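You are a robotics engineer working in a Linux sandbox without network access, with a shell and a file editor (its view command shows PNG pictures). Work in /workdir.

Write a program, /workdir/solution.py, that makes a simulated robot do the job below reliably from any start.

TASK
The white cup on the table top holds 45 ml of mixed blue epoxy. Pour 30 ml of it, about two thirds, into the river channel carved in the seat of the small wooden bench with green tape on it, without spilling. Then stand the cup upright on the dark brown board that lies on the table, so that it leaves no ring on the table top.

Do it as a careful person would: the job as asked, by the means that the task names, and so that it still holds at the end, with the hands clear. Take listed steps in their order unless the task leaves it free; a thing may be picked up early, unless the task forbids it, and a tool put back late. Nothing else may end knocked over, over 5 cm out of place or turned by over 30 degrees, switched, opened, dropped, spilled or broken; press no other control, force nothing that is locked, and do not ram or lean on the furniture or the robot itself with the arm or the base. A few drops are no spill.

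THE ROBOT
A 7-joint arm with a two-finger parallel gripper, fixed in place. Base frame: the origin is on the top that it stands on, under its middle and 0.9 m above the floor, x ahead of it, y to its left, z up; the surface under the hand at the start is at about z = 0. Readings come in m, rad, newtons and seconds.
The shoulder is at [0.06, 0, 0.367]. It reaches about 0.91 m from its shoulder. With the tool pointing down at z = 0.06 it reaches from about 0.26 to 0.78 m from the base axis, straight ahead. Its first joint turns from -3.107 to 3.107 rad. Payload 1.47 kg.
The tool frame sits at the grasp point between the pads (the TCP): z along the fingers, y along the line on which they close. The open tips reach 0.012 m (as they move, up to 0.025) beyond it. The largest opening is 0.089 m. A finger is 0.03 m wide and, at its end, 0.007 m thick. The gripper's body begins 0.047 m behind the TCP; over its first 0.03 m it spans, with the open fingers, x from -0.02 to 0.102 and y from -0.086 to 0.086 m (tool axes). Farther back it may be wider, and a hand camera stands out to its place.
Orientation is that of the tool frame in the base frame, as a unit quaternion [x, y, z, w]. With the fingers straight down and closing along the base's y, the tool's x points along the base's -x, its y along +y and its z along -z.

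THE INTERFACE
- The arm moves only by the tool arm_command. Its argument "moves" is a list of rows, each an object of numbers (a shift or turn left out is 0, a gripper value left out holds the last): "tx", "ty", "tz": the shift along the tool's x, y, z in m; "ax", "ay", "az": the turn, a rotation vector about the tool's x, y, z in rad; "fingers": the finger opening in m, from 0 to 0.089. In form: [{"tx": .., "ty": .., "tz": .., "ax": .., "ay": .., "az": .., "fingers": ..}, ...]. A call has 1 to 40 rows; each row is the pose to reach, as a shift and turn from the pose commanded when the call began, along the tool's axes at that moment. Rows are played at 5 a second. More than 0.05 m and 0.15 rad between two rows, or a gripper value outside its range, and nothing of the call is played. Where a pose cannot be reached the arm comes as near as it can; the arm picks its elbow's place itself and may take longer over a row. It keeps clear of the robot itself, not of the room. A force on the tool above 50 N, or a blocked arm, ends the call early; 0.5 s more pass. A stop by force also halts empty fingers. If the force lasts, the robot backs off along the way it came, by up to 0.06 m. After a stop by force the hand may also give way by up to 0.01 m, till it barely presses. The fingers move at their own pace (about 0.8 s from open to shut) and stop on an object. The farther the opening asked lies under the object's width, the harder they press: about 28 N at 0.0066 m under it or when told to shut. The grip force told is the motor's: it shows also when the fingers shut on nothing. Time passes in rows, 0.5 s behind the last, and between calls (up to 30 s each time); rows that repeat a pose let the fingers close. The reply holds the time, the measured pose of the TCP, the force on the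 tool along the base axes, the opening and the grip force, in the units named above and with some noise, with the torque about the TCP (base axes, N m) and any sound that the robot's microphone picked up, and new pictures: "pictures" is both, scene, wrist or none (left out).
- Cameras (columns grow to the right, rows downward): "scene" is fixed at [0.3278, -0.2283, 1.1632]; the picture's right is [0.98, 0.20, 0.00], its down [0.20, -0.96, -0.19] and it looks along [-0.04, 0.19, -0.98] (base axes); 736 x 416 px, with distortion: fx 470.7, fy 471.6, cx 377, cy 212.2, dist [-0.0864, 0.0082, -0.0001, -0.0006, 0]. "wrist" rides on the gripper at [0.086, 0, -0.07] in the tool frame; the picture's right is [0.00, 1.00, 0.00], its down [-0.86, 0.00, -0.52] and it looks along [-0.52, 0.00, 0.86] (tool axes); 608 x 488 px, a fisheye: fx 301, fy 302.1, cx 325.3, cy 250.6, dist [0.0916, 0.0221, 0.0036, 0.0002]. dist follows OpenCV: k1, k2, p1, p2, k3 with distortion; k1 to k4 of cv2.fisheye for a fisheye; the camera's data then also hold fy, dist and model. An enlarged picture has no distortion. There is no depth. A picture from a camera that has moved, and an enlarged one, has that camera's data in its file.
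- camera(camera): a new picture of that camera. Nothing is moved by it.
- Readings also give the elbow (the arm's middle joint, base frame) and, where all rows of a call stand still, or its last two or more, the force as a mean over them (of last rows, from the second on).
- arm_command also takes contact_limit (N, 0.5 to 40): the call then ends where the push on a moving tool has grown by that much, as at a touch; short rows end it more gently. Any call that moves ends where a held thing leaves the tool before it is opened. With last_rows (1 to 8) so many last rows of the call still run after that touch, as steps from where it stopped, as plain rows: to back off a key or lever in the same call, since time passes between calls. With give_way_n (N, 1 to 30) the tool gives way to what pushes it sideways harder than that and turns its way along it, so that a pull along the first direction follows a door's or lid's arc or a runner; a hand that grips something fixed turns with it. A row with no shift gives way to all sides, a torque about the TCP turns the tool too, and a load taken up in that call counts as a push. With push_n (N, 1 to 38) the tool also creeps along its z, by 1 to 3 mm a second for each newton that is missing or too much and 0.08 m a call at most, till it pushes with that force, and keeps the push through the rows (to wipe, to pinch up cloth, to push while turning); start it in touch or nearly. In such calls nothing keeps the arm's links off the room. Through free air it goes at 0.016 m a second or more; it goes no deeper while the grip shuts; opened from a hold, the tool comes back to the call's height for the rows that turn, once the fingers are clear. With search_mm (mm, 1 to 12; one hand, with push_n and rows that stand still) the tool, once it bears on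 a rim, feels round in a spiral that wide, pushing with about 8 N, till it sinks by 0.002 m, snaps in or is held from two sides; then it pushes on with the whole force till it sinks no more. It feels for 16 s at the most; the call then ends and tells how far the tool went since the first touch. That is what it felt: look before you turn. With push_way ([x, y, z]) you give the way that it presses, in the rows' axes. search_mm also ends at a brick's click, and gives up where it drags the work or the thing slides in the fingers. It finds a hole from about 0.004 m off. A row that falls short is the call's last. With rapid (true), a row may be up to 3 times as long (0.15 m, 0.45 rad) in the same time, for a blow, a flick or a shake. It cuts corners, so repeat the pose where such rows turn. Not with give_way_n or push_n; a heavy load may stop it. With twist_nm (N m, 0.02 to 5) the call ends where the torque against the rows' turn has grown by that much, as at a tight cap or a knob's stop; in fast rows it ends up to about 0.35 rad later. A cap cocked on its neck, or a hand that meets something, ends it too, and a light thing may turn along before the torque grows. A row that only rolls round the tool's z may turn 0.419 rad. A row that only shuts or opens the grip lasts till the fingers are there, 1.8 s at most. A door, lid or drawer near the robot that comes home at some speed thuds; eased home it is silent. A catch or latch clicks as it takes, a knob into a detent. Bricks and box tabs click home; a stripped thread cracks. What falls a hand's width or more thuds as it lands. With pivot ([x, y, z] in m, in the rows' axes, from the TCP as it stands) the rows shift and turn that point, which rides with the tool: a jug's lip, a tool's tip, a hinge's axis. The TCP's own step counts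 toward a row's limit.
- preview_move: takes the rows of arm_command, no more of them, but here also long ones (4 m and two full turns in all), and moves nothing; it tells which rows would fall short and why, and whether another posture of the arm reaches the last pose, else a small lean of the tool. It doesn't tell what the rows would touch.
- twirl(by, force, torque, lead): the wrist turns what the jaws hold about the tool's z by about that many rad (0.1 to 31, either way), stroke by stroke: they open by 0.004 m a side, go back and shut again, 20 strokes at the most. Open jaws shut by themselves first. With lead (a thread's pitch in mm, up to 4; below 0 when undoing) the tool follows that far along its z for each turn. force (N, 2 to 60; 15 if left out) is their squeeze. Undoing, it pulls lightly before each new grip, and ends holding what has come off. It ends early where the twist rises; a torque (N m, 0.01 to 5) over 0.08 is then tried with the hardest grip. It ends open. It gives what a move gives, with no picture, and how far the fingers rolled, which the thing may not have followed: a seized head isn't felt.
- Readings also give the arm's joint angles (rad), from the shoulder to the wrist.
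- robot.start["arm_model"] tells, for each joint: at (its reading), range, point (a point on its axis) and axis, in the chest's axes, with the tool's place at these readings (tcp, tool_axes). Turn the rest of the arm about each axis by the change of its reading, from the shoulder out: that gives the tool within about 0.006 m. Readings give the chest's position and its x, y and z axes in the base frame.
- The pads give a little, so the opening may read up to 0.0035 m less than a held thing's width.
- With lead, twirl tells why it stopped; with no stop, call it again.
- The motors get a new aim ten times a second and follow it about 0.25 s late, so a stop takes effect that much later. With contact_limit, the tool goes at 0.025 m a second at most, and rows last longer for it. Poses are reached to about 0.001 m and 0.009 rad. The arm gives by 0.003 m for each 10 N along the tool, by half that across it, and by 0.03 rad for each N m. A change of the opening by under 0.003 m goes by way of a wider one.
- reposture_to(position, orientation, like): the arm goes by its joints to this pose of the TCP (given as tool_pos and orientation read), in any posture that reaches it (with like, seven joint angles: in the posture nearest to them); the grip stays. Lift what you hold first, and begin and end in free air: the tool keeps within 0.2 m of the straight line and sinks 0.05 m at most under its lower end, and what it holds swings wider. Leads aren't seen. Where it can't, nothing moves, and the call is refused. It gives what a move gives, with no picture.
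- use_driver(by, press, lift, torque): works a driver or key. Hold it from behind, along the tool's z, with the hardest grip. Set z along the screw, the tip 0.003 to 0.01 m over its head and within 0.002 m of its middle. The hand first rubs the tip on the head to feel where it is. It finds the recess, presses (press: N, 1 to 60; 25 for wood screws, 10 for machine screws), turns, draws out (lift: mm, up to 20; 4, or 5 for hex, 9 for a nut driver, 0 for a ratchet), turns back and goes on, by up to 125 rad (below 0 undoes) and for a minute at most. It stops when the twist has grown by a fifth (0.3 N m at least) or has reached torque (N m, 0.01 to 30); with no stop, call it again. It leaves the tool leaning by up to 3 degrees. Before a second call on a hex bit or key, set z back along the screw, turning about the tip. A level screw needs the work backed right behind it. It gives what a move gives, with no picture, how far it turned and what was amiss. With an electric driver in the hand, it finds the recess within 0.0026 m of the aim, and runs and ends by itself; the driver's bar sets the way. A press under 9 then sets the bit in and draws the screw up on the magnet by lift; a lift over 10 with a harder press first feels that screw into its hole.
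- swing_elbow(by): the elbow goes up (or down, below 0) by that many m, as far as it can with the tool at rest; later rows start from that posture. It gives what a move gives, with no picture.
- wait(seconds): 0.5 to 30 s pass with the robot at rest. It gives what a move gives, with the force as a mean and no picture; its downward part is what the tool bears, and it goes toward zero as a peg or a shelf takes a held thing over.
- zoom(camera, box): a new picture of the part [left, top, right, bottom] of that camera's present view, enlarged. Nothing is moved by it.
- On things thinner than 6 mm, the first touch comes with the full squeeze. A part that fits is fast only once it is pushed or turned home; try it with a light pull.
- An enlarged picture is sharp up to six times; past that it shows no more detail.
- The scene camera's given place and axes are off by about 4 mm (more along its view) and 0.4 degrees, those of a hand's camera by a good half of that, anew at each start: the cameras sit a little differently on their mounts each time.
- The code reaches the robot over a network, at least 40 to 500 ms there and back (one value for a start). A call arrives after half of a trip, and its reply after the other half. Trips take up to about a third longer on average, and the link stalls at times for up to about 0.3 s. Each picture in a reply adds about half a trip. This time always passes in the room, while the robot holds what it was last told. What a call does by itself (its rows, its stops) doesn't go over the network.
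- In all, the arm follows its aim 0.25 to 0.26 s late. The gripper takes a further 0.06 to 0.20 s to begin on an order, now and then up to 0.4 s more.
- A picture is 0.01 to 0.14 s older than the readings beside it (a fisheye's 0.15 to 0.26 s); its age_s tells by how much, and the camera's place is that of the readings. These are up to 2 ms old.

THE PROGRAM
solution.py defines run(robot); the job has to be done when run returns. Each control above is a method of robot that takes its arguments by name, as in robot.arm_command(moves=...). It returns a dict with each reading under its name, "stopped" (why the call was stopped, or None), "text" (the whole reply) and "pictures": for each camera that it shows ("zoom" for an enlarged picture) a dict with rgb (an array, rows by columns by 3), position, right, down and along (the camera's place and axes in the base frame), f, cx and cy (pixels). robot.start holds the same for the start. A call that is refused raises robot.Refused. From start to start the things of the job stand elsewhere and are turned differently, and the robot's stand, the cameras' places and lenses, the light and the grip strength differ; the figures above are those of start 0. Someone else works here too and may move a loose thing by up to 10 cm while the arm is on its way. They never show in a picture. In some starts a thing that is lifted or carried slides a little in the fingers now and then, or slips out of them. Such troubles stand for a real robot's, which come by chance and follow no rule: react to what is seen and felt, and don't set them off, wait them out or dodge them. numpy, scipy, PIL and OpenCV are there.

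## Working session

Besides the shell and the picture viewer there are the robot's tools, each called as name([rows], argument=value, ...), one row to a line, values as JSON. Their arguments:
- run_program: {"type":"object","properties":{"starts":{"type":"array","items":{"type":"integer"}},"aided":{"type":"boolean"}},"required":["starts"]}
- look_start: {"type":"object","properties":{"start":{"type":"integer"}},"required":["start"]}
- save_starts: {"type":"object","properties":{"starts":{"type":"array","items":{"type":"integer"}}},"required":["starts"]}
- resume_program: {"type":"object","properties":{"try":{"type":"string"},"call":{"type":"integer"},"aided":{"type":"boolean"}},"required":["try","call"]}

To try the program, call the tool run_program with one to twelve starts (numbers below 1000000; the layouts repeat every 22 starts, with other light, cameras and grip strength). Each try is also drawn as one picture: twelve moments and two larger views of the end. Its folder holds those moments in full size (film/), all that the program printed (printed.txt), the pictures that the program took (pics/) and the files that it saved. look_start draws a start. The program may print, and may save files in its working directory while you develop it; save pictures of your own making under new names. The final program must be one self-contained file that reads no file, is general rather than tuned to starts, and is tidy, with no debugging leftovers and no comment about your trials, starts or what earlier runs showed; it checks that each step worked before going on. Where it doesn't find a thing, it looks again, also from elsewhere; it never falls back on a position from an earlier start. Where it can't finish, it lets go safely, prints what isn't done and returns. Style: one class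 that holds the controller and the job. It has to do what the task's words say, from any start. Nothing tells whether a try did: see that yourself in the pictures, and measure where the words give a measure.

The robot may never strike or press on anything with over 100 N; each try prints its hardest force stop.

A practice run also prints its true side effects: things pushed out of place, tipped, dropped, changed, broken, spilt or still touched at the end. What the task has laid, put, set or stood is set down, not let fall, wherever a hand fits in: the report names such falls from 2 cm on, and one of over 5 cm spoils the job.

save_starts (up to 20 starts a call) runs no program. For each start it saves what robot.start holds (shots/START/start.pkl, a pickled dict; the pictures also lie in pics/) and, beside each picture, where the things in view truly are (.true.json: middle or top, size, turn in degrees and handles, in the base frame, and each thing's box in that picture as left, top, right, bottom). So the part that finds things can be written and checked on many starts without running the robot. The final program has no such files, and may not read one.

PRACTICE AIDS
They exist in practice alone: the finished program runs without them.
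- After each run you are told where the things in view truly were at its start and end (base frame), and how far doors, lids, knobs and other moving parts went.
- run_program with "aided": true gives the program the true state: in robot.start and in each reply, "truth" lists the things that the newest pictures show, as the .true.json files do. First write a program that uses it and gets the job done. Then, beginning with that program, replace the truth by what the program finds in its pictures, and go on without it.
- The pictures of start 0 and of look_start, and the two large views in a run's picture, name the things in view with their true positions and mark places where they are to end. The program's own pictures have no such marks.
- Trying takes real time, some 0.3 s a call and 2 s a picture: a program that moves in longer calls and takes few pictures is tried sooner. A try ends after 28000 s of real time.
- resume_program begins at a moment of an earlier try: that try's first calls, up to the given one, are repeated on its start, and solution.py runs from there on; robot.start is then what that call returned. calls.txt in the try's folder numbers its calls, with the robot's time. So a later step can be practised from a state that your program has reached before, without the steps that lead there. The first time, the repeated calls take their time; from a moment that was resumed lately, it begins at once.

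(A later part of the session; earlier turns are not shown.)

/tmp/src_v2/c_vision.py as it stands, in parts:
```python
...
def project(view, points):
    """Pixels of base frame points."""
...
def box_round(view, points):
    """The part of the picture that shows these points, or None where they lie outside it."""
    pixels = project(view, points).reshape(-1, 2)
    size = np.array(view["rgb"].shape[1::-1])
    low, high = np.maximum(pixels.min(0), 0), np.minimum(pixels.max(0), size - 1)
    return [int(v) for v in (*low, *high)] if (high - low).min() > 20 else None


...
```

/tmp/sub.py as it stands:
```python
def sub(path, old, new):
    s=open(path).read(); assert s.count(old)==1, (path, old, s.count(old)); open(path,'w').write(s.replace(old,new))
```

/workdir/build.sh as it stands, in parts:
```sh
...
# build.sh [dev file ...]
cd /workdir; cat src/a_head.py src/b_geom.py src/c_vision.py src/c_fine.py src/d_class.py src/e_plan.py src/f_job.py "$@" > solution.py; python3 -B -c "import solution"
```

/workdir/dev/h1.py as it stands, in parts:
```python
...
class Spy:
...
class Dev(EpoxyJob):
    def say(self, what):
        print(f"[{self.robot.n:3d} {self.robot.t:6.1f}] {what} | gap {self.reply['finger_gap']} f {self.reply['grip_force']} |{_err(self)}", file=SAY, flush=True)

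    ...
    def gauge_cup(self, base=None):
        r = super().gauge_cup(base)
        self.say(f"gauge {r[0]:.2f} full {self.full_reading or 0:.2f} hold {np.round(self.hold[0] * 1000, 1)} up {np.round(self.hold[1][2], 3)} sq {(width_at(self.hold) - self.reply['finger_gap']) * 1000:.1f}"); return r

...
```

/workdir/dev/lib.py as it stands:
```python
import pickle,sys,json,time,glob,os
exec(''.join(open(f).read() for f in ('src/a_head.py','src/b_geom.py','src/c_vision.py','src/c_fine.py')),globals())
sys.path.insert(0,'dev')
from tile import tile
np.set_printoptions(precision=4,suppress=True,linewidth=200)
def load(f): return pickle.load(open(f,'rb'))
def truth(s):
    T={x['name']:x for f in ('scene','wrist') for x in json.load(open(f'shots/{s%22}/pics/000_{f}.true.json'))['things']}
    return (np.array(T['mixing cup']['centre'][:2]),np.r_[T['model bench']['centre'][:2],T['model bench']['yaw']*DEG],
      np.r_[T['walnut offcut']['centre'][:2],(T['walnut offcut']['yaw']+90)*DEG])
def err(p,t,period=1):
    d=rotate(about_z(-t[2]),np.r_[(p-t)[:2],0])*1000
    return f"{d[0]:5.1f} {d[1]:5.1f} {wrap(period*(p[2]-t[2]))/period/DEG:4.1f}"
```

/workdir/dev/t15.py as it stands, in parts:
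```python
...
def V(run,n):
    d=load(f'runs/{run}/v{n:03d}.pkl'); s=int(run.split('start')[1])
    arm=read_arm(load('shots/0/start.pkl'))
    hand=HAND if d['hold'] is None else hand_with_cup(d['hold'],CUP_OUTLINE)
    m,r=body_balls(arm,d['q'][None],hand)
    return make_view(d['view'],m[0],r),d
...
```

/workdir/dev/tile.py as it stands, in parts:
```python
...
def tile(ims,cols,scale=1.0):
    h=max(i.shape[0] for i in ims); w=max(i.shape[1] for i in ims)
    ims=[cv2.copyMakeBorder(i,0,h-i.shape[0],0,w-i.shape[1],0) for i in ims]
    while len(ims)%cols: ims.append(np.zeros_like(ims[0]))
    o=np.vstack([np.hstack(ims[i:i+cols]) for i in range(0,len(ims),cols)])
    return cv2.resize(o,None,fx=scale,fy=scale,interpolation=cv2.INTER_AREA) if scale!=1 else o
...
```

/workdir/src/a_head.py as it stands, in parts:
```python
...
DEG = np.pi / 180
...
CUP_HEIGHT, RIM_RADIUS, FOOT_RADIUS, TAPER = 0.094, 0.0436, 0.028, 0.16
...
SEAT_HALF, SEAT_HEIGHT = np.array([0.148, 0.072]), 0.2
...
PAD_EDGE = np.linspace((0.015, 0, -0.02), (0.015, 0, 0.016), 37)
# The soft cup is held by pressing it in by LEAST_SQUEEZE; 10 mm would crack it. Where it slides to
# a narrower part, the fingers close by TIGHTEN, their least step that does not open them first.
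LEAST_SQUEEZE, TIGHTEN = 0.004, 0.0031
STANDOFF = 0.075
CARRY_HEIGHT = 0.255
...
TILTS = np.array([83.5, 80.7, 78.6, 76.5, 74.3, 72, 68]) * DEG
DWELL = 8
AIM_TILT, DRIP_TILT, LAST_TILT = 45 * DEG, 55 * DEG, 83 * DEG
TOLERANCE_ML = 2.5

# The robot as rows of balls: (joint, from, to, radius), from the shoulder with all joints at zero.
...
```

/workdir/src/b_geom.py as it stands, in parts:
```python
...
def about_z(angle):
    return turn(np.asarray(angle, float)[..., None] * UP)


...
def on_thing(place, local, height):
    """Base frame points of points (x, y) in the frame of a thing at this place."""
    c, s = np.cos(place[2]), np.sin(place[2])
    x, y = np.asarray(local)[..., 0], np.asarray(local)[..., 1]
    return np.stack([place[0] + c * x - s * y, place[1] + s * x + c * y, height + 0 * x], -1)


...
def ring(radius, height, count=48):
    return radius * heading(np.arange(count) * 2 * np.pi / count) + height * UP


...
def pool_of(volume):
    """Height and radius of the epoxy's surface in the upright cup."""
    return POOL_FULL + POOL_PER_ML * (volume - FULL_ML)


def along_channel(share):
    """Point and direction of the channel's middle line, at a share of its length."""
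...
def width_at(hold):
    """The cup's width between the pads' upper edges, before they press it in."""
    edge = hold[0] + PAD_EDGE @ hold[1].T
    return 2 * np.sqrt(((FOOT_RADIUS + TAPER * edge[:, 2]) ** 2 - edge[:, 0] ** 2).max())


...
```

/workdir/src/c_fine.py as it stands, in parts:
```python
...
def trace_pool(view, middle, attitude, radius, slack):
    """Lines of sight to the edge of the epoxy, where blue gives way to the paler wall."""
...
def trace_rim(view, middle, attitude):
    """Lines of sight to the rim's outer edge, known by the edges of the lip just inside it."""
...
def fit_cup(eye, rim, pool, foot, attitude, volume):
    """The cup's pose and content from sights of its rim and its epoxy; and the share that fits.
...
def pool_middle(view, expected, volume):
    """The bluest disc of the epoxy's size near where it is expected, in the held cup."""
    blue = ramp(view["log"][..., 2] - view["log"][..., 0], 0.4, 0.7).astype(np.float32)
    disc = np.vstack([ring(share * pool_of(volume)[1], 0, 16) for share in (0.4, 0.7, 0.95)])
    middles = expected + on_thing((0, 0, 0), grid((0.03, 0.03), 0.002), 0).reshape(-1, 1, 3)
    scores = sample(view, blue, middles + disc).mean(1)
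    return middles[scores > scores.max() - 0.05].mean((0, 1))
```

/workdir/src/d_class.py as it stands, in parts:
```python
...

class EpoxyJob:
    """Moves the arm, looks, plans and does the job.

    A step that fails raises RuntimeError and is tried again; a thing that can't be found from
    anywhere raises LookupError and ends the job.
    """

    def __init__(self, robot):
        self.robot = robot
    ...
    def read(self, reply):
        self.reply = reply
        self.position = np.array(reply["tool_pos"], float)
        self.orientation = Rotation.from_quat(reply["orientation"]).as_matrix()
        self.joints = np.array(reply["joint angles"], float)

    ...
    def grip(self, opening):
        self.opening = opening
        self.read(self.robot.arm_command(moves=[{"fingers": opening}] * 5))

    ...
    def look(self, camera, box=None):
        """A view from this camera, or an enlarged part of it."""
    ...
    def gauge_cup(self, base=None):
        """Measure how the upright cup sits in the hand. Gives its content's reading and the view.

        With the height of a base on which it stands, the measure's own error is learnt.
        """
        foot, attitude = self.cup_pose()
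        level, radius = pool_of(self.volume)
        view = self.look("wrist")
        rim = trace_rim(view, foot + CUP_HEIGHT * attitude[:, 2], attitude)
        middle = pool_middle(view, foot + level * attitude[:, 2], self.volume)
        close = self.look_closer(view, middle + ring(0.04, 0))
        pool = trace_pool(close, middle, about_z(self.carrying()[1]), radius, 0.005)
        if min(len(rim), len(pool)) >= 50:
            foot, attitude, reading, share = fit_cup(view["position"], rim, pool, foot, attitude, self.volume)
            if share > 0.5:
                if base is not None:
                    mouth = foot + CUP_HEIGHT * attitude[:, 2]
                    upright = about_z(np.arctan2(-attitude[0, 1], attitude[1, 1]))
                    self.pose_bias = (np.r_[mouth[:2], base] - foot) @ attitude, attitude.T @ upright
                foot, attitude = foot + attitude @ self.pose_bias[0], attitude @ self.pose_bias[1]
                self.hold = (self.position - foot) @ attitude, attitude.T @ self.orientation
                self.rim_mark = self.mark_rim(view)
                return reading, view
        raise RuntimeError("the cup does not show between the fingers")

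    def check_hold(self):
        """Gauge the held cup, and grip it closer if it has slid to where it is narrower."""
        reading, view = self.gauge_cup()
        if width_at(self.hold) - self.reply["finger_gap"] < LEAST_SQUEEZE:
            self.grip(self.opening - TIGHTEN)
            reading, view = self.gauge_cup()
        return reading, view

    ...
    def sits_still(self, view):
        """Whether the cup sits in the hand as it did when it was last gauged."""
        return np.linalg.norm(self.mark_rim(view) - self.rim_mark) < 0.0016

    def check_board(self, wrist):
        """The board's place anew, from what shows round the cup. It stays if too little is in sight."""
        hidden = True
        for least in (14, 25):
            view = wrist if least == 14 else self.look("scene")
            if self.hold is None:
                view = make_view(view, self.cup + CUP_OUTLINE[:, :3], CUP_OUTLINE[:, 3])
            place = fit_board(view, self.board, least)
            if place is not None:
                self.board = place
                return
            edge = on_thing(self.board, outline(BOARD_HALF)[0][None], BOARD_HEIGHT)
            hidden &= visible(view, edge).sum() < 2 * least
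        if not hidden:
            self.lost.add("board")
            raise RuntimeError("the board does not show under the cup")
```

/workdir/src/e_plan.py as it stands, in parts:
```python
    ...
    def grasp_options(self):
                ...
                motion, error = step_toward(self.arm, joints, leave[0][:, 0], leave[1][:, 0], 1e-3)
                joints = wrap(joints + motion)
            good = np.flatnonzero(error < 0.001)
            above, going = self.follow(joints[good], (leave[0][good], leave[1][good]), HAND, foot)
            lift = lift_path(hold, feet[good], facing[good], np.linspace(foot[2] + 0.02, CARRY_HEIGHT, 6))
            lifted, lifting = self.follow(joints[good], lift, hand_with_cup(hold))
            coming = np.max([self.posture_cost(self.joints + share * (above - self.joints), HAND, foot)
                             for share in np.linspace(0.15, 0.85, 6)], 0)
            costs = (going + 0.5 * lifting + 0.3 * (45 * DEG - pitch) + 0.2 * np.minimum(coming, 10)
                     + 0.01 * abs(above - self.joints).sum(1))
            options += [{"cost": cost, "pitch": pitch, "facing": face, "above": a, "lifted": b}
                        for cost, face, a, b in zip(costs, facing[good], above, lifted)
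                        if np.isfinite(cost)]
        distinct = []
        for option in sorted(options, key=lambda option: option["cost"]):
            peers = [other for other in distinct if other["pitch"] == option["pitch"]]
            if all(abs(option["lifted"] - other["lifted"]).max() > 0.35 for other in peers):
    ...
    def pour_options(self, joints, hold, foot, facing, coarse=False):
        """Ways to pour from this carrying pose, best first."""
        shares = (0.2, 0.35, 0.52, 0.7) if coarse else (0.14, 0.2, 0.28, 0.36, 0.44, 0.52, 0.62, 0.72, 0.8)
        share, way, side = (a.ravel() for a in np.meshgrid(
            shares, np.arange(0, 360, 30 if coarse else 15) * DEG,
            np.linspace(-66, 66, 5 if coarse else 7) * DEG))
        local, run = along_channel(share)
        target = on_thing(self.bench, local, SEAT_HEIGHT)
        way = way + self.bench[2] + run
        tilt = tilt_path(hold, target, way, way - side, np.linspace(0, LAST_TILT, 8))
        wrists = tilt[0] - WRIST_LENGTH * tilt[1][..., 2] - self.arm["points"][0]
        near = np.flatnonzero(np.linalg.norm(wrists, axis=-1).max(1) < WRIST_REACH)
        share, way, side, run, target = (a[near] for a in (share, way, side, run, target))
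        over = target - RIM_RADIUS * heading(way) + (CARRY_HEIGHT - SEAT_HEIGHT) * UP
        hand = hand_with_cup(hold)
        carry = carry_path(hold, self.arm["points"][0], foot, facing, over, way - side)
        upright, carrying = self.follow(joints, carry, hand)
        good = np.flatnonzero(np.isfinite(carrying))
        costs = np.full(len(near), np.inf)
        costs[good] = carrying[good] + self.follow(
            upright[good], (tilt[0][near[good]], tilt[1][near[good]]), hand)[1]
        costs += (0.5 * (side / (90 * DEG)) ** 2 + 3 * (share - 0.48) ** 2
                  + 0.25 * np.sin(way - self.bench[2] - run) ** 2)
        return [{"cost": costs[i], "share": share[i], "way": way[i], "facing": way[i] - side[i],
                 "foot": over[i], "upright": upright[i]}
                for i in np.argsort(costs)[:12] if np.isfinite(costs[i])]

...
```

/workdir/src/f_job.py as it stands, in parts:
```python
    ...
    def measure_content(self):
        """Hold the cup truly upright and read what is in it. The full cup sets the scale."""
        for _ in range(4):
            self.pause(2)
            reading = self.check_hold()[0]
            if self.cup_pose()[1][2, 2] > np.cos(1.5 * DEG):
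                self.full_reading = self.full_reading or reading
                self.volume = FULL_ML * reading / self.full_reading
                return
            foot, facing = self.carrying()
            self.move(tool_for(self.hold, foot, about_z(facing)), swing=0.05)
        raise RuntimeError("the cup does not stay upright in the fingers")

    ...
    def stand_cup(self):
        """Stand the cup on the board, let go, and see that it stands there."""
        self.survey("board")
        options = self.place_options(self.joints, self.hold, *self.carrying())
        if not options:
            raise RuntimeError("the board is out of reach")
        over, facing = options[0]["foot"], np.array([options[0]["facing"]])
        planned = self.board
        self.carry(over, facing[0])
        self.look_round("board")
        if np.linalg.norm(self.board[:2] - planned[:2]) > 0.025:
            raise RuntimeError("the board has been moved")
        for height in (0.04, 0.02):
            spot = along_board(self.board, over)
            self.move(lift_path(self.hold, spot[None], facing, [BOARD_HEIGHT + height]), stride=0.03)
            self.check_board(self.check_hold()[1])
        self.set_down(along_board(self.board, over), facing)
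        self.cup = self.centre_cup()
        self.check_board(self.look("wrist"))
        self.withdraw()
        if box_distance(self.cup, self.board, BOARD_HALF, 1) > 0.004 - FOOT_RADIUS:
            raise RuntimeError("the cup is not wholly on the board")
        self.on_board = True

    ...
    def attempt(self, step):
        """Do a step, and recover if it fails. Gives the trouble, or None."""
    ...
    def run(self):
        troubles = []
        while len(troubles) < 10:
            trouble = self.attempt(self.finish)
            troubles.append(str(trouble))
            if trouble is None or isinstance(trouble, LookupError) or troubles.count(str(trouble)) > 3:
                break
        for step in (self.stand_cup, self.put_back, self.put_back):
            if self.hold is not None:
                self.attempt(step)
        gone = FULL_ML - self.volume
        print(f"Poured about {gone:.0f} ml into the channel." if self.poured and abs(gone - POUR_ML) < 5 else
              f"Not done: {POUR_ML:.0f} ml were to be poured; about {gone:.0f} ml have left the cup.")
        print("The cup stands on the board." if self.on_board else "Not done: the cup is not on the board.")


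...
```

run_program(starts=[2,3,4,5,21,8], aided=true)

```text
start 2: the program ran to its end; ended at 52 s after 20 calls; force stops 0; side effects: mixing cup broken; mixing cup is still touched; picture: runs/021_start2/film.png
truly, at the start (base frame, m): mixing cup middle [0.536, -0.302, 0.047], turned 157.0 degrees; model bench middle [0.721, 0.171, 0.1], turned -109.0 degrees; walnut offcut middle [0.801, -0.317, 0.01], turned -41.0 degrees; rasp disc middle [0.233, -0.057, 0.101], turned to 0.0 degrees (shut 0.0, open 360.0)
truly, at the end (base frame, m): mixing cup middle [0.538, -0.301, 0.047], turned 158.0 degrees; model bench middle [0.721, 0.171, 0.1], turned -109.0 degrees; walnut offcut middle [0.801, -0.317, 0.01], turned -41.0 degrees; cam clamp lever middle [0.222, -0.226, 0.016], turned to 0.0 degrees (shut 0.0, open 90.0); rasp disc middle [0.233, -0.057, 0.101], turned to 0.0 degrees (shut 0.0, open 360.0); angle grinder middle [0.278, 0.055, 0.043], turned 68.0 degrees
truly, parts that move: rasp disc turns from 0 (shut) to 360 (open) degrees: 0 at the start, 0 to 0 on the way, 0 at the end; cam clamp lever turns from 0 (shut) to 90 (open) degrees: 0 at the start, 0 to 0 on the way, 0 at the end
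height 0.071 pitch 45 width 0.0797
ask 75.2 gap 76.8 sq 2.9 F 4.1 fz 2.41
ask 72.1 gap 74.5 sq 5.2 F 7.1 fz 2.58
ask 69.0 gap 71.5 sq 8.2 F 9.3 fz 3.39
   !! 13 heard: crack
ask 65.9 gap 69.0 sq 10.7 F 9.6 fz 4.22
ask 62.8 gap 66.1 sq 13.6 F 11.6 fz 4.16
ask 59.7 gap 63.2 sq 16.5 F 11.0 fz 5.78
ask 56.6 gap 60.2 sq 19.5 F 11.3 fz 5.79

start 3: the program ran to its end; ended at 51 s after 20 calls; force stops 0; side effects: mixing cup broken; mixing cup is still touched; picture: runs/021_start3/film.png
truly, at the start (base frame, m): mixing cup middle [0.284, 0.103, 0.047], turned 27.0 degrees; model bench middle [0.49, -0.147, 0.1], turned 83.0 degrees; walnut offcut middle [0.592, 0.207, 0.01], turned -50.0 degrees; long tape strip middle [0.561, -0.095, 0.178], turned 83.0 degrees; short tape strip middle [0.541, -0.268, 0.183], turned 83.0 degrees
truly, at the end (base frame, m): mixing cup middle [0.28, 0.1, 0.047], turned 26.0 degrees; model bench middle [0.49, -0.147, 0.1], turned 83.0 degrees; walnut offcut middle [0.592, 0.207, 0.01], turned -50.0 degrees; long tape strip middle [0.561, -0.095, 0.178], turned 83.0 degrees
truly, parts that move: cam clamp lever turns from 0 (shut) to 90 (open) degrees: 0 at the start, 0 to 0 on the way, 0 at the end
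height 0.06 pitch 28 width 0.0755
ask 71.0 gap 72.5 sq 3.0 F 3.4 fz 0.1
ask 67.9 gap 70.4 sq 5.1 F 7.1 fz -0.04
ask 64.8 gap 67.6 sq 7.9 F 9.4 fz 2.76
   !! 13 heard: crack
ask 61.7 gap 64.8 sq 10.7 F 10.2 fz 3.76
ask 58.6 gap 61.9 sq 13.6 F 12.9 fz 4.79
ask 55.5 gap 59.6 sq 15.9 F 13.3 fz 4.7
ask 52.4 gap 56.3 sq 19.2 F 12.9 fz 6.28

start 4: the program ran to its end; ended at 53 s after 20 calls; force stops 0; side effects: mixing cup broken; mixing cup is still touched; picture: runs/021_start4/film.png
truly, at the start (base frame, m): mixing cup middle [0.672, 0.007, 0.047], turned 29.0 degrees; model bench middle [0.953, 0.009, 0.1], turned 7.0 degrees; walnut offcut middle [0.916, -0.271, 0.01], turned -93.0 degrees
truly, at the end (base frame, m): mixing cup middle [0.673, 0.01, 0.047], turned 30.0 degrees; model bench middle [0.953, 0.009, 0.1], turned 7.0 degrees; walnut offcut middle [0.916, -0.271, 0.01], turned -93.0 degrees; long tape strip middle [1.021, -0.038, 0.178], turned 7.0 degrees; angle grinder middle [0.278, 0.055, 0.043], turned 68.0 degrees; wide tape roll middle [1.018, 0.235, 0.024], turned 0.0 degrees; rasp disc middle [0.233, -0.057, 0.101], turned to 0.0 degrees (shut 0.0, open 360.0)
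truly, parts that move: rasp disc turns from 0 (shut) to 360 (open) degrees: 0 at the start, 0 to 0 on the way, 0 at the end; grinder switch slides from 0 (shut) to 12 (open) mm: 0 at the start, 0 to 0 on the way, 0 at the end
height 0.05 pitch 18 width 0.0721
ask 67.6 gap 68.8 sq 3.3 F 4.2 fz 1.01
ask 64.5 gap 66.3 sq 5.8 F 6.4 fz 0.68
ask 61.4 gap 63.7 sq 8.4 F 9.0 fz 1.57
   !! 13 heard: crack
ask 58.3 gap 61.2 sq 10.9 F 9.2 fz 3.02
ask 55.2 gap 58.2 sq 13.9 F 10.0 fz 2.97
ask 52.1 gap 55.7 sq 16.4 F 11.6 fz 3.53
ask 49.0 gap 53.0 sq 19.1 F 11.8 fz 4.06

start 5: the program ran to its end; ended at 1 s after 2 calls; force stops 0; side effects: none; picture: runs/021_start5/film.png
truly, at the start (base frame, m): mixing cup middle [0.596, -0.327, 0.047], turned -164.0 degrees; model bench middle [0.696, 0.106, 0.1], turned 91.0 degrees; walnut offcut middle [0.804, -0.279, 0.01], turned 19.0 degrees; rasp disc middle [0.233, -0.057, 0.101], turned to 0.0 degrees (shut 0.0, open 360.0)
truly, at the end (base frame, m): mixing cup middle [0.596, -0.327, 0.047], turned -164.0 degrees; model bench middle [0.696, 0.106, 0.1], turned 91.0 degrees; walnut offcut middle [0.804, -0.279, 0.01], turned 19.0 degrees; rasp disc middle [0.233, -0.057, 0.101], turned to 0.0 degrees (shut 0.0, open 360.0)
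truly, parts that move: rasp disc turns from 0 (shut) to 360 (open) degrees: 0 at the start, 0 to 0 on the way, 0 at the end
no way

start 21: the program ran to its end; ended at 51 s after 20 calls; force stops 0; side effects: mixing cup broken; mixing cup is still touched; picture: runs/021_start21/film.png
truly, at the start (base frame, m): mixing cup middle [0.603, -0.094, 0.047], turned -19.0 degrees; model bench middle [0.805, 0.187, 0.1], turned -155.0 degrees; walnut offcut middle [0.741, -0.44, 0.01], turned 81.0 degrees; rasp disc middle [0.233, -0.057, 0.101], turned to 0.0 degrees (shut 0.0, open 360.0)
truly, at the end (base frame, m): mixing cup middle [0.604, -0.098, 0.047], turned -19.0 degrees; model bench middle [0.805, 0.187, 0.1], turned -155.0 degrees; walnut offcut middle [0.741, -0.44, 0.01], turned 81.0 degrees; long tape strip middle [0.721, 0.211, 0.178], turned -155.0 degrees; angle grinder middle [0.278, 0.055, 0.043], turned 68.0 degrees; rasp disc middle [0.233, -0.057, 0.101], turned to 0.0 degrees (shut 0.0, open 360.0); cam clamp lever middle [0.222, -0.226, 0.016], turned to 0.0 degrees (shut 0.0, open 90.0)
truly, parts that move: rasp disc turns from 0 (shut) to 360 (open) degrees: 0 at the start, 0 to 0 on the way, 0 at the end; grinder switch slides from 0 (shut) to 12 (open) mm: 0 at the start, 0 to 0 on the way, 0 at the end; cam clamp lever turns from 0 (shut) to 90 (open) degrees: 0 at the start, 0 to 0 on the way, 0 at the end
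height 0.071 pitch 28 width 0.079
ask 74.5 gap 75.1 sq 3.9 F 0.5 fz 0.51
ask 71.4 gap 72.1 sq 6.9 F 1.9 fz 1.35
ask 68.3 gap 69.9 sq 9.1 F 6.0 fz 2.72
   !! 13 heard: crack
ask 65.2 gap 68.1 sq 10.9 F 10.3 fz 3.27
ask 62.1 gap 65.2 sq 13.8 F 9.3 fz 3.9
ask 59.0 gap 61.7 sq 17.3 F 10.7 fz 4.36
ask 55.9 gap 59.6 sq 19.4 F 11.5 fz 4.79

start 8: the program ran to its end; ended at 55 s after 20 calls; force stops 0; side effects: mixing cup broken; mixing cup is still touched; picture: runs/021_start8/film.png
truly, at the start (base frame, m): mixing cup middle [0.625, -0.221, 0.047], turned -14.0 degrees; model bench middle [0.762, -0.046, 0.1], turned 166.0 degrees; walnut offcut middle [0.639, -0.341, 0.01], turned -93.0 degrees
truly, at the end (base frame, m): mixing cup middle [0.627, -0.218, 0.047], turned -14.0 degrees; model bench middle [0.762, -0.046, 0.1], turned 166.0 degrees; walnut offcut middle [0.639, -0.341, 0.01], turned -93.0 degrees; long tape strip middle [0.719, 0.039, 0.178], turned 166.0 degrees; cam clamp lever middle [0.272, -0.226, 0.016], turned to 0.0 degrees (shut 0.0, open 90.0); short tape strip middle [0.89, -0.012, 0.183], turned 166.0 degrees; rasp disc middle [0.283, -0.057, 0.101], turned to 0.0 degrees (shut 0.0, open 360.0); angle grinder middle [0.328, 0.055, 0.043], turned 68.0 degrees
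truly, parts that move: cam clamp lever turns from 0 (shut) to 90 (open) degrees: 0 at the start, 0 to 0 on the way, 0 at the end; rasp disc turns from 0 (shut) to 360 (open) degrees: 0 at the start, 0 to 0 on the way, 0 at the end; grinder switch slides from 0 (shut) to 12 (open) mm: 0 at the start, 0 to 0 on the way, 0 at the end
height 0.055 pitch 22 width 0.0738
ask 69.3 gap 71.0 sq 2.8 F 4.8 fz 2.47
ask 66.2 gap 69.0 sq 4.8 F 8.3 fz 2.82
ask 63.1 gap 66.9 sq 6.9 F 9.7 fz 3.16
   !! 13 heard: crack
ask 60.0 gap 63.3 sq 10.5 F 11.7 fz 3.16
ask 56.9 gap 60.8 sq 13.0 F 12.8 fz 4.41
ask 53.8 gap 58.9 sq 14.9 F 13.1 fz 4.35
ask 50.7 gap 55.2 sq 18.6 F 15.1 fz 5.82
```

```bash
cd /workdir && cat > dev/t25.py <<'EOF'
exec(open('dev/t15.py').read().split("if __name__")[0])
def dots(im,v,s,col):
    if len(s):
        for u in project(v,v['position']+s*0.1): cv2.circle(im,tuple(np.rint(u).astype(int)),1,col,-1)
def gauge(run,n):
    v,d=V(run,n); c,_=V(run,n+1)
    hold=d['hold']; att=d['R']@hold[1].T; foot=d['pos']-att@hold[0]
    level,radius=pool_of(d['volume'])
    rim=trace_rim(v,foot+CUP_HEIGHT*att[:,2],att)
    middle=pool_middle(v,foot+level*att[:,2],d['volume'])
    pool=trace_pool(c,middle,about_z(np.arctan2(-att[0,1],att[1,1])),radius,0.005)
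    im=v['rgb'][:,:,::-1].copy(); dots(im,v,rim,(0,0,255)); dots(im,v,pool,(0,255,0))
    ic=c['rgb'][:,:,::-1].copy(); dots(ic,c,pool,(0,255,0))
    r=fit_cup(v['position'],rim,pool,foot,att,d['volume']) if min(len(rim),len(pool))>10 else None
    print(run,n,len(rim),len(pool),None if r is None else (np.round(r[0]-foot,4),round(r[2],1),round(r[3],2)))
    return [cv2.resize(im,(608,488)),cv2.resize(ic,(608,488))]
if __name__=='__main__':
    ims=[]
    for a in sys.argv[1:]:
        run,n=a.split(':'); ims+=gauge(run,int(n))
    cv2.imwrite('out/a.png',tile(ims,4,0.75))
EOF
sed -n 84,100p runs/020_start10/calls.txt | tr '\n' ';'; python3 dev/t25.py 020_start10:69 020_start10:81 $(ls runs/020_start10/v*.pkl | sed 's/.*v0*//;s/.pkl//' | awk '$1>86 && $1<104' | python3 -c "
import sys,pickle
for l in sys.stdin:
    n=int(l)
    d=pickle.load(open(f'runs/020_start10/v{n:03d}.pkl','rb'))
    if d['box'] is not None: print(f'020_start10:{n-1}')" | head -2)
```

```text
84 195.4 s camera;85 200.5 s arm_command;86 202.3 s wait;87 202.6 s camera;88 203.5 s zoom;89 204.7 s camera;90 205.3 s camera;91 214.2 s arm_command;92 214.5 s camera;93 215.0 s camera;94 222.0 s wait;95 222.3 s camera;96 223.1 s zoom;97 225.3 s arm_command;98 227.1 s wait;99 227.4 s camera;100 228.2 s zoom;020_start10 69 119 81 (array([-0.0041, -0.0011,  0.0004]), np.float64(23.0), np.float64(0.6))
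020_start10 81 119 80 (array([-0.0027, -0.0008,  0.0012]), np.float64(20.7), np.float64(0.63))
020_start10 87 113 68 (array([-0.0035,  0.    ,  0.0032]), np.float64(18.3), np.float64(0.55))
020_start10 95 94 68 (array([-0.0109, -0.0036, -0.0053]), np.float64(8.7), np.float64(0.42))
```

View /workdir/out/a.png

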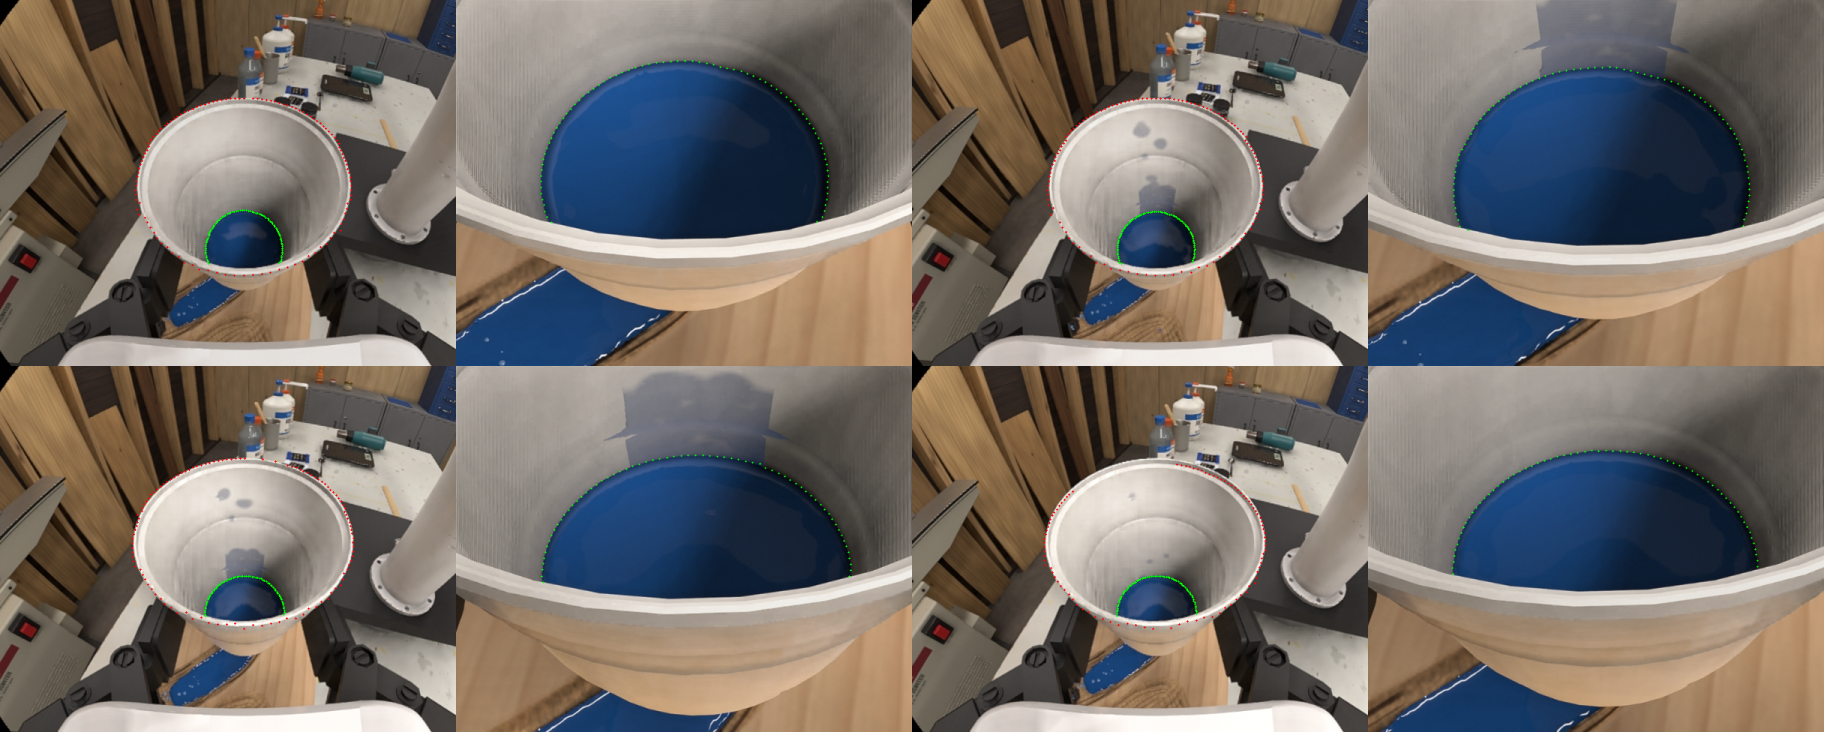

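```bash
cd /workdir && python3 - <<'EOF'
exec(open('/tmp/sub.py').read())
sub('src/a_head.py','''# The soft cup is held by pressing it in by LEAST_SQUEEZE; 10 mm would crack it. Where it slides to
# a narrower part, the fingers close by TIGHTEN, their least step that does not open them first.
LEAST_SQUEEZE, TIGHTEN = 0.004, 0.0031
''','''# Where the cup slides to a narrower part, the fingers close by TIGHTEN, their least step that does
# not open them first. The cup is soft, and cracks when it is pressed in by over MOST_SQUEEZE.
TIGHTEN, MOST_SQUEEZE = 0.0031, 0.009
''')
sub('src/a_head.py','''DWELL = 8
''','''DWELL = 8
# The cup is tipped over one finger, so that its weight does not twist it between the pads.
POUR_SIDE = 80 * DEG
''')
sub('src/d_class.py','''        if width_at(self.hold) - self.reply["finger_gap"] < LEAST_SQUEEZE:
''','''        squeeze = width_at(self.hold) - self.reply["finger_gap"]
        if self.reply["grip_force"] < 5 and squeeze + TIGHTEN < MOST_SQUEEZE:
''')
sub('src/d_class.py','self.rim_mark) < 0.0016','self.rim_mark) < 0.003')
sub('src/e_plan.py','''            shares, np.arange(0, 360, 30 if coarse else 15) * DEG,
            np.linspace(-66, 66, 5 if coarse else 7) * DEG))''','''            shares, np.arange(0, 360, 20 if coarse else 10) * DEG, (-POUR_SIDE, POUR_SIDE)))''')
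sub('src/e_plan.py','''        costs += (0.5 * (side / (90 * DEG)) ** 2 + 3 * (share - 0.48) ** 2
                  + 0.25 * np.sin(way - self.bench[2] - run) ** 2)
''','''        costs += 3 * (share - 0.48) ** 2 + 0.25 * np.sin(way - self.bench[2] - run) ** 2
''')
sub('src/e_plan.py','0.3 * (45 * DEG - pitch)','2 * (45 * DEG - pitch)')
sub('src/f_job.py','''            self.check_board(self.check_hold()[1])
''','''            with suppress(CupUnclear):
                self.check_hold()
            self.check_board()
''')
sub('src/f_job.py','''        self.check_board(self.look("wrist"))
''','''        self.check_board()
''')
sub('src/f_job.py','reading = self.check_hold()[0]','reading = self.check_hold()')
sub('src/d_class.py','''        reading, view = self.gauge_cup()
        squeeze''','''        reading = self.gauge_cup()
        squeeze''')
sub('src/d_class.py','''            reading, view = self.gauge_cup()
        return reading, view
''','''            reading = self.gauge_cup()
        return reading
''')
sub('src/d_class.py','''                return reading, view
        raise RuntimeError("the cup does not show between the fingers")''','''                return reading
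        raise CupUnclear("the cup does not show clearly between the fingers")''')
sub('src/d_class.py',"Gives its content's reading and the view.","Gives the reading of its content.")
sub('src/d_class.py','''    def check_board(self, wrist):''','''    def check_board(self):''')
sub('src/d_class.py','''        for least in (14, 25):
            view = wrist if least == 14 else self.look("scene")
''','''        for camera, least in (("wrist", 14), ("scene", 25)):
            view = self.look(camera)
''')
sub('src/d_class.py','''class EpoxyJob:''','''class CupUnclear(RuntimeError):
    """The hand's camera could not measure the cup."""


class EpoxyJob:''')
sub('src/f_job.py','''troubles.count(str(trouble)) > 3:
                break
''','''troubles.count(str(trouble)) > 3:
                break
            if troubles.count(str(trouble)) == 2 and not self.poured and self.hold is not None:
                self.attempt(self.stand_cup)  # The next attempt then begins with a fresh grip.
''')
sub('dev/h1.py','''f"gauge {r[0]:.2f}''','''f"gauge {r:.2f}''')
sub('dev/h1.py','''    def check_board(self, wrist):
        n = self.robot.n; old = self.board
        super().check_board(wrist); self.say(f"check_board {'wrist' if n == self.robot.n''','''    def check_board(self):
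        n = self.robot.n + 1; old = self.board
        super().check_board(); self.say(f"check_board {'wrist' if n == self.robot.n''')
EOF
cat > dev/x9.py <<'EOF'


class Watch(Weigh):
    def tilt(self, option, start, end, swing):
        super().tilt(option, start, end, swing)
        if swing < 0.01:
            target = on_thing(self.bench, along_channel(option["share"])[0], SEAT_HEIGHT)
            v = self.look('wrist'); b = box_round(v, target + np.vstack([ring(0.05, 0), ring(0.05, 0.07)]))
            if b: self.look('wrist', b)
            v = self.look('scene'); self.look('scene', box_round(v, target + ring(0.1, 0)))


def run(robot):
    j = Watch(Spy(robot)); j.run(); j.say('end')
EOF
./build.sh dev/h1.py dev/x7.py dev/x9.py && echo ok
```

```text
ok
```

run_program(starts=[1,2,3,4,5,12], aided=true)

```text
start 1: the program ran to its end; ended at 1124 s after 105 calls; force stops 0; side effects: none; picture: runs/022_start1/film.png
truly, at the start (base frame, m): mixing cup middle [0.355, 0.043, 0.047], turned 173.0 degrees; model bench middle [0.414, -0.194, 0.1], turned -140.0 degrees; walnut offcut middle [0.558, 0.223, 0.01], turned -174.0 degrees
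truly, at the end (base frame, m): mixing cup middle [0.558, 0.241, 0.066], turned -75.0 degrees; model bench middle [0.414, -0.194, 0.1], turned -140.0 degrees; walnut offcut middle [0.558, 0.223, 0.01], turned -174.0 degrees; short tape strip middle [0.46, -0.066, 0.183], turned -140.0 degrees
truly, parts that move: cam clamp lever turns from 0 (shut) to 90 (open) degrees: 0 at the start, 0 to 0 on the way, 0 at the end; rasp disc turns from 0 (shut) to 360 (open) degrees: 0 at the start, 0 to 0 on the way, 0 at the end
WEIGH 0.239 N (zero -0.004) = 16.6 ml; gauge 16.2 full 47.592817642984116
Poured about 29 ml into the channel.
The cup stands on the board.

start 2: the program ran to its end; ended at 1112 s after 105 calls; force stops 0; side effects: none; picture: runs/022_start2/film.png
truly, at the start (base frame, m): mixing cup middle [0.536, -0.302, 0.047], turned 157.0 degrees; model bench middle [0.721, 0.171, 0.1], turned -109.0 degrees; walnut offcut middle [0.801, -0.317, 0.01], turned -41.0 degrees; rasp disc middle [0.233, -0.057, 0.101], turned to 0.0 degrees (shut 0.0, open 360.0)
truly, at the end (base frame, m): mixing cup middle [0.8, -0.319, 0.066], turned 56.0 degrees; model bench middle [0.721, 0.171, 0.1], turned -109.0 degrees; walnut offcut middle [0.801, -0.317, 0.01], turned -41.0 degrees
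truly, parts that move: rasp disc turns from 0 (shut) to 360 (open) degrees: 0 at the start, 0 to 0 on the way, 0 at the end; cam clamp lever turns from 0 (shut) to 90 (open) degrees: 0 at the start, 0 to 0 on the way, 0 at the end; tape tail turns from -8 (shut) to 120 (open) degrees: 0 at the start, 0 to 0 on the way, 0 at the end
   !! slide 16 36.8 0.0749 0.0742 8.2
WEIGH 0.239 N (zero 0.004) = 16.6 ml; gauge 15.3 full 46.895237868906285
Poured about 30 ml into the channel.
The cup stands on the board.

start 3: the program ran to its end; ended at 1123 s after 105 calls; force stops 0; side effects: none; picture: runs/022_start3/film.png
truly, at the start (base frame, m): mixing cup middle [0.284, 0.103, 0.047], turned 27.0 degrees; model bench middle [0.49, -0.147, 0.1], turned 83.0 degrees; walnut offcut middle [0.592, 0.207, 0.01], turned -50.0 degrees; long tape strip middle [0.561, -0.095, 0.178], turned 83.0 degrees; short tape strip middle [0.541, -0.268, 0.183], turned 83.0 degrees
truly, at the end (base frame, m): mixing cup middle [0.59, 0.207, 0.066], turned 122.0 degrees; model bench middle [0.49, -0.147, 0.1], turned 83.0 degrees; walnut offcut middle [0.592, 0.207, 0.01], turned -50.0 degrees; long tape strip middle [0.561, -0.095, 0.178], turned 83.0 degrees
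truly, parts that move: rasp disc turns from 0 (shut) to 360 (open) degrees: 0 at the start, 0 to 0 on the way, 0 at the end; grinder switch slides from 0 (shut) to 12 (open) mm: 0 at the start, 0 to 0 on the way, 0 at the end; cam clamp lever turns from 0 (shut) to 90 (open) degrees: 0 at the start, 0 to 0 on the way, 0 at the end
WEIGH 0.218 N (zero -0.006) = 14.7 ml; gauge 13.7 full 45.69470754917334
Poured about 31 ml into the channel.
The cup stands on the board.

start 4: the program ran to its end; ended at 1126 s after 105 calls; force stops 0; side effects: none; picture: runs/022_start4/film.png
truly, at the start (base frame, m): mixing cup middle [0.672, 0.007, 0.047], turned 29.0 degrees; model bench middle [0.953, 0.009, 0.1], turned 7.0 degrees; walnut offcut middle [0.916, -0.271, 0.01], turned -93.0 degrees
truly, at the end (base frame, m): mixing cup middle [0.855, -0.266, 0.066], turned 88.0 degrees; model bench middle [0.953, 0.009, 0.1], turned 7.0 degrees; walnut offcut middle [0.916, -0.271, 0.01], turned -93.0 degrees; short tape strip middle [0.849, -0.073, 0.183], turned 7.0 degrees; long tape strip middle [1.021, -0.038, 0.178], turned 7.0 degrees
truly, parts that move: rasp disc turns from 0 (shut) to 360 (open) degrees: 0 at the start, 0 to 0 on the way, 0 at the end; tape tail turns from -8 (shut) to 120 (open) degrees: 0 at the start, 0 to 0 on the way, 0 at the end
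WEIGH 0.223 N (zero 0.007) = 15.1 ml; gauge 11.8 full 46.81813483028135
Poured about 33 ml into the channel.
The cup stands on the board.

start 5: the program ran to its end; ended at 1147 s after 105 calls; force stops 0; side effects: none; picture: runs/022_start5/film.png
truly, at the start (base frame, m): mixing cup middle [0.596, -0.327, 0.047], turned -164.0 degrees; model bench middle [0.696, 0.106, 0.1], turned 91.0 degrees; walnut offcut middle [0.804, -0.279, 0.01], turned 19.0 degrees; rasp disc middle [0.233, -0.057, 0.101], turned to 0.0 degrees (shut 0.0, open 360.0)
truly, at the end (base frame, m): mixing cup middle [0.805, -0.28, 0.066], turned 167.0 degrees; model bench middle [0.696, 0.106, 0.1], turned 91.0 degrees; walnut offcut middle [0.804, -0.279, 0.01], turned 19.0 degrees; short tape strip middle [0.762, -0.007, 0.183], turned 91.0 degrees
truly, parts that move: rasp disc turns from 0 (shut) to 360 (open) degrees: 0 at the start, 0 to 0 on the way, 0 at the end; cam clamp lever turns from 0 (shut) to 90 (open) degrees: 0 at the start, 0 to 0 on the way, 0 at the end
WEIGH 0.246 N (zero 0.000) = 17.2 ml; gauge 14.8 full 46.988130007268644
Poured about 30 ml into the channel.
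The cup stands on the board.

start 12: the program ran to its end; ended at 200 s after 80 calls; force stops 0; side effects: mixing cup tipped; spilled 25 ml or g; mixing cup was dropped, not set down; something was spilt; picture: runs/022_start12/film.png
truly, at the start (base frame, m): mixing cup middle [0.3, -0.468, 0.047], turned -172.0 degrees; model bench middle [0.55, -0.642, 0.1], turned -136.0 degrees; walnut offcut middle [0.19, -0.624, 0.01], turned 23.0 degrees; rasp disc middle [0.124, -0.205, 0.101], turned to 0.0 degrees (shut 0.0, open 360.0)
truly, at the end (base frame, m): mixing cup middle [0.436, -0.388, 0.034], turned -141.0 degrees; model bench middle [0.55, -0.642, 0.1], turned -136.0 degrees; walnut offcut middle [0.19, -0.624, 0.01], turned 23.0 degrees; short tape strip middle [0.587, -0.517, 0.183], turned -136.0 degrees; long tape strip middle [0.469, -0.643, 0.178], turned -136.0 degrees; angle grinder middle [0.236, -0.158, 0.043], turned 23.0 degrees
truly, parts that move: rasp disc turns from 0 (shut) to 360 (open) degrees: 0 at the start, 0 to 0 on the way, 0 at the end; cam clamp lever turns from 0 (shut) to 90 (open) degrees: 0 at the start, 0 to 0 on the way, 0 at the end
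   !! slide 22 51.9 0.0744 0.0729 3.9
   !! stopped 22 stopped in row 10: the held thing left the tool; the command
Trouble: the arm stopped: stopped in row 10: the held thing left the tool; the commanded pose is now the measured one.
   at ['attempt:1407', 'finish:1438', 'pour:1329', 'go_over_bench:1559', 'go_over_bench:1272', 'carry:1258', 'move:820']
   !! tighten 27 (0.0729, 3.6) sq 5.0 0.0689 0.0704 6.8
   !! 32 heard: thud
   !! slide 32 67.5 0.0704 0.0685 0.0
   !! stopped 32 stopped in row 14: the held thing left the tool; the command
   !! tighten 33 (0.0685, 0.0) sq 9.8 0.0658 0.0652 0.1
Trouble: the cup is not in the fingers.
   at ['attempt:1407', 'finish:1438', 'pour:1329', 'go_over_bench:1559', 'go_over_bench:1272', 'carry:1258', 'move:818', 'check_grip:837']
Trouble: the cup does not show where it stood.
   at ['attempt:1407', 'finish:1436', 'take_cup:1226', 'centre_cup:1534', 'centre_cup:959']
Trouble: the cup does not show where it stood.
   at ['attempt:1407', 'finish:1436', 'take_cup:1226', 'centre_cup:1534', 'centre_cup:959']
Trouble: the cup does not show where it stood.
   at ['attempt:1407', 'finish:1436', 'take_cup:1226', 'centre_cup:1534', 'centre_cup:959']
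Trouble: the cup does not show where it stood.
   at ['attempt:1407', 'finish:1436', 'take_cup:1226', 'centre_cup:1534', 'centre_cup:959']
Not done: 30 ml were to be poured; about 0 ml have left the cup.
Not done: the cup is not on the board.
```

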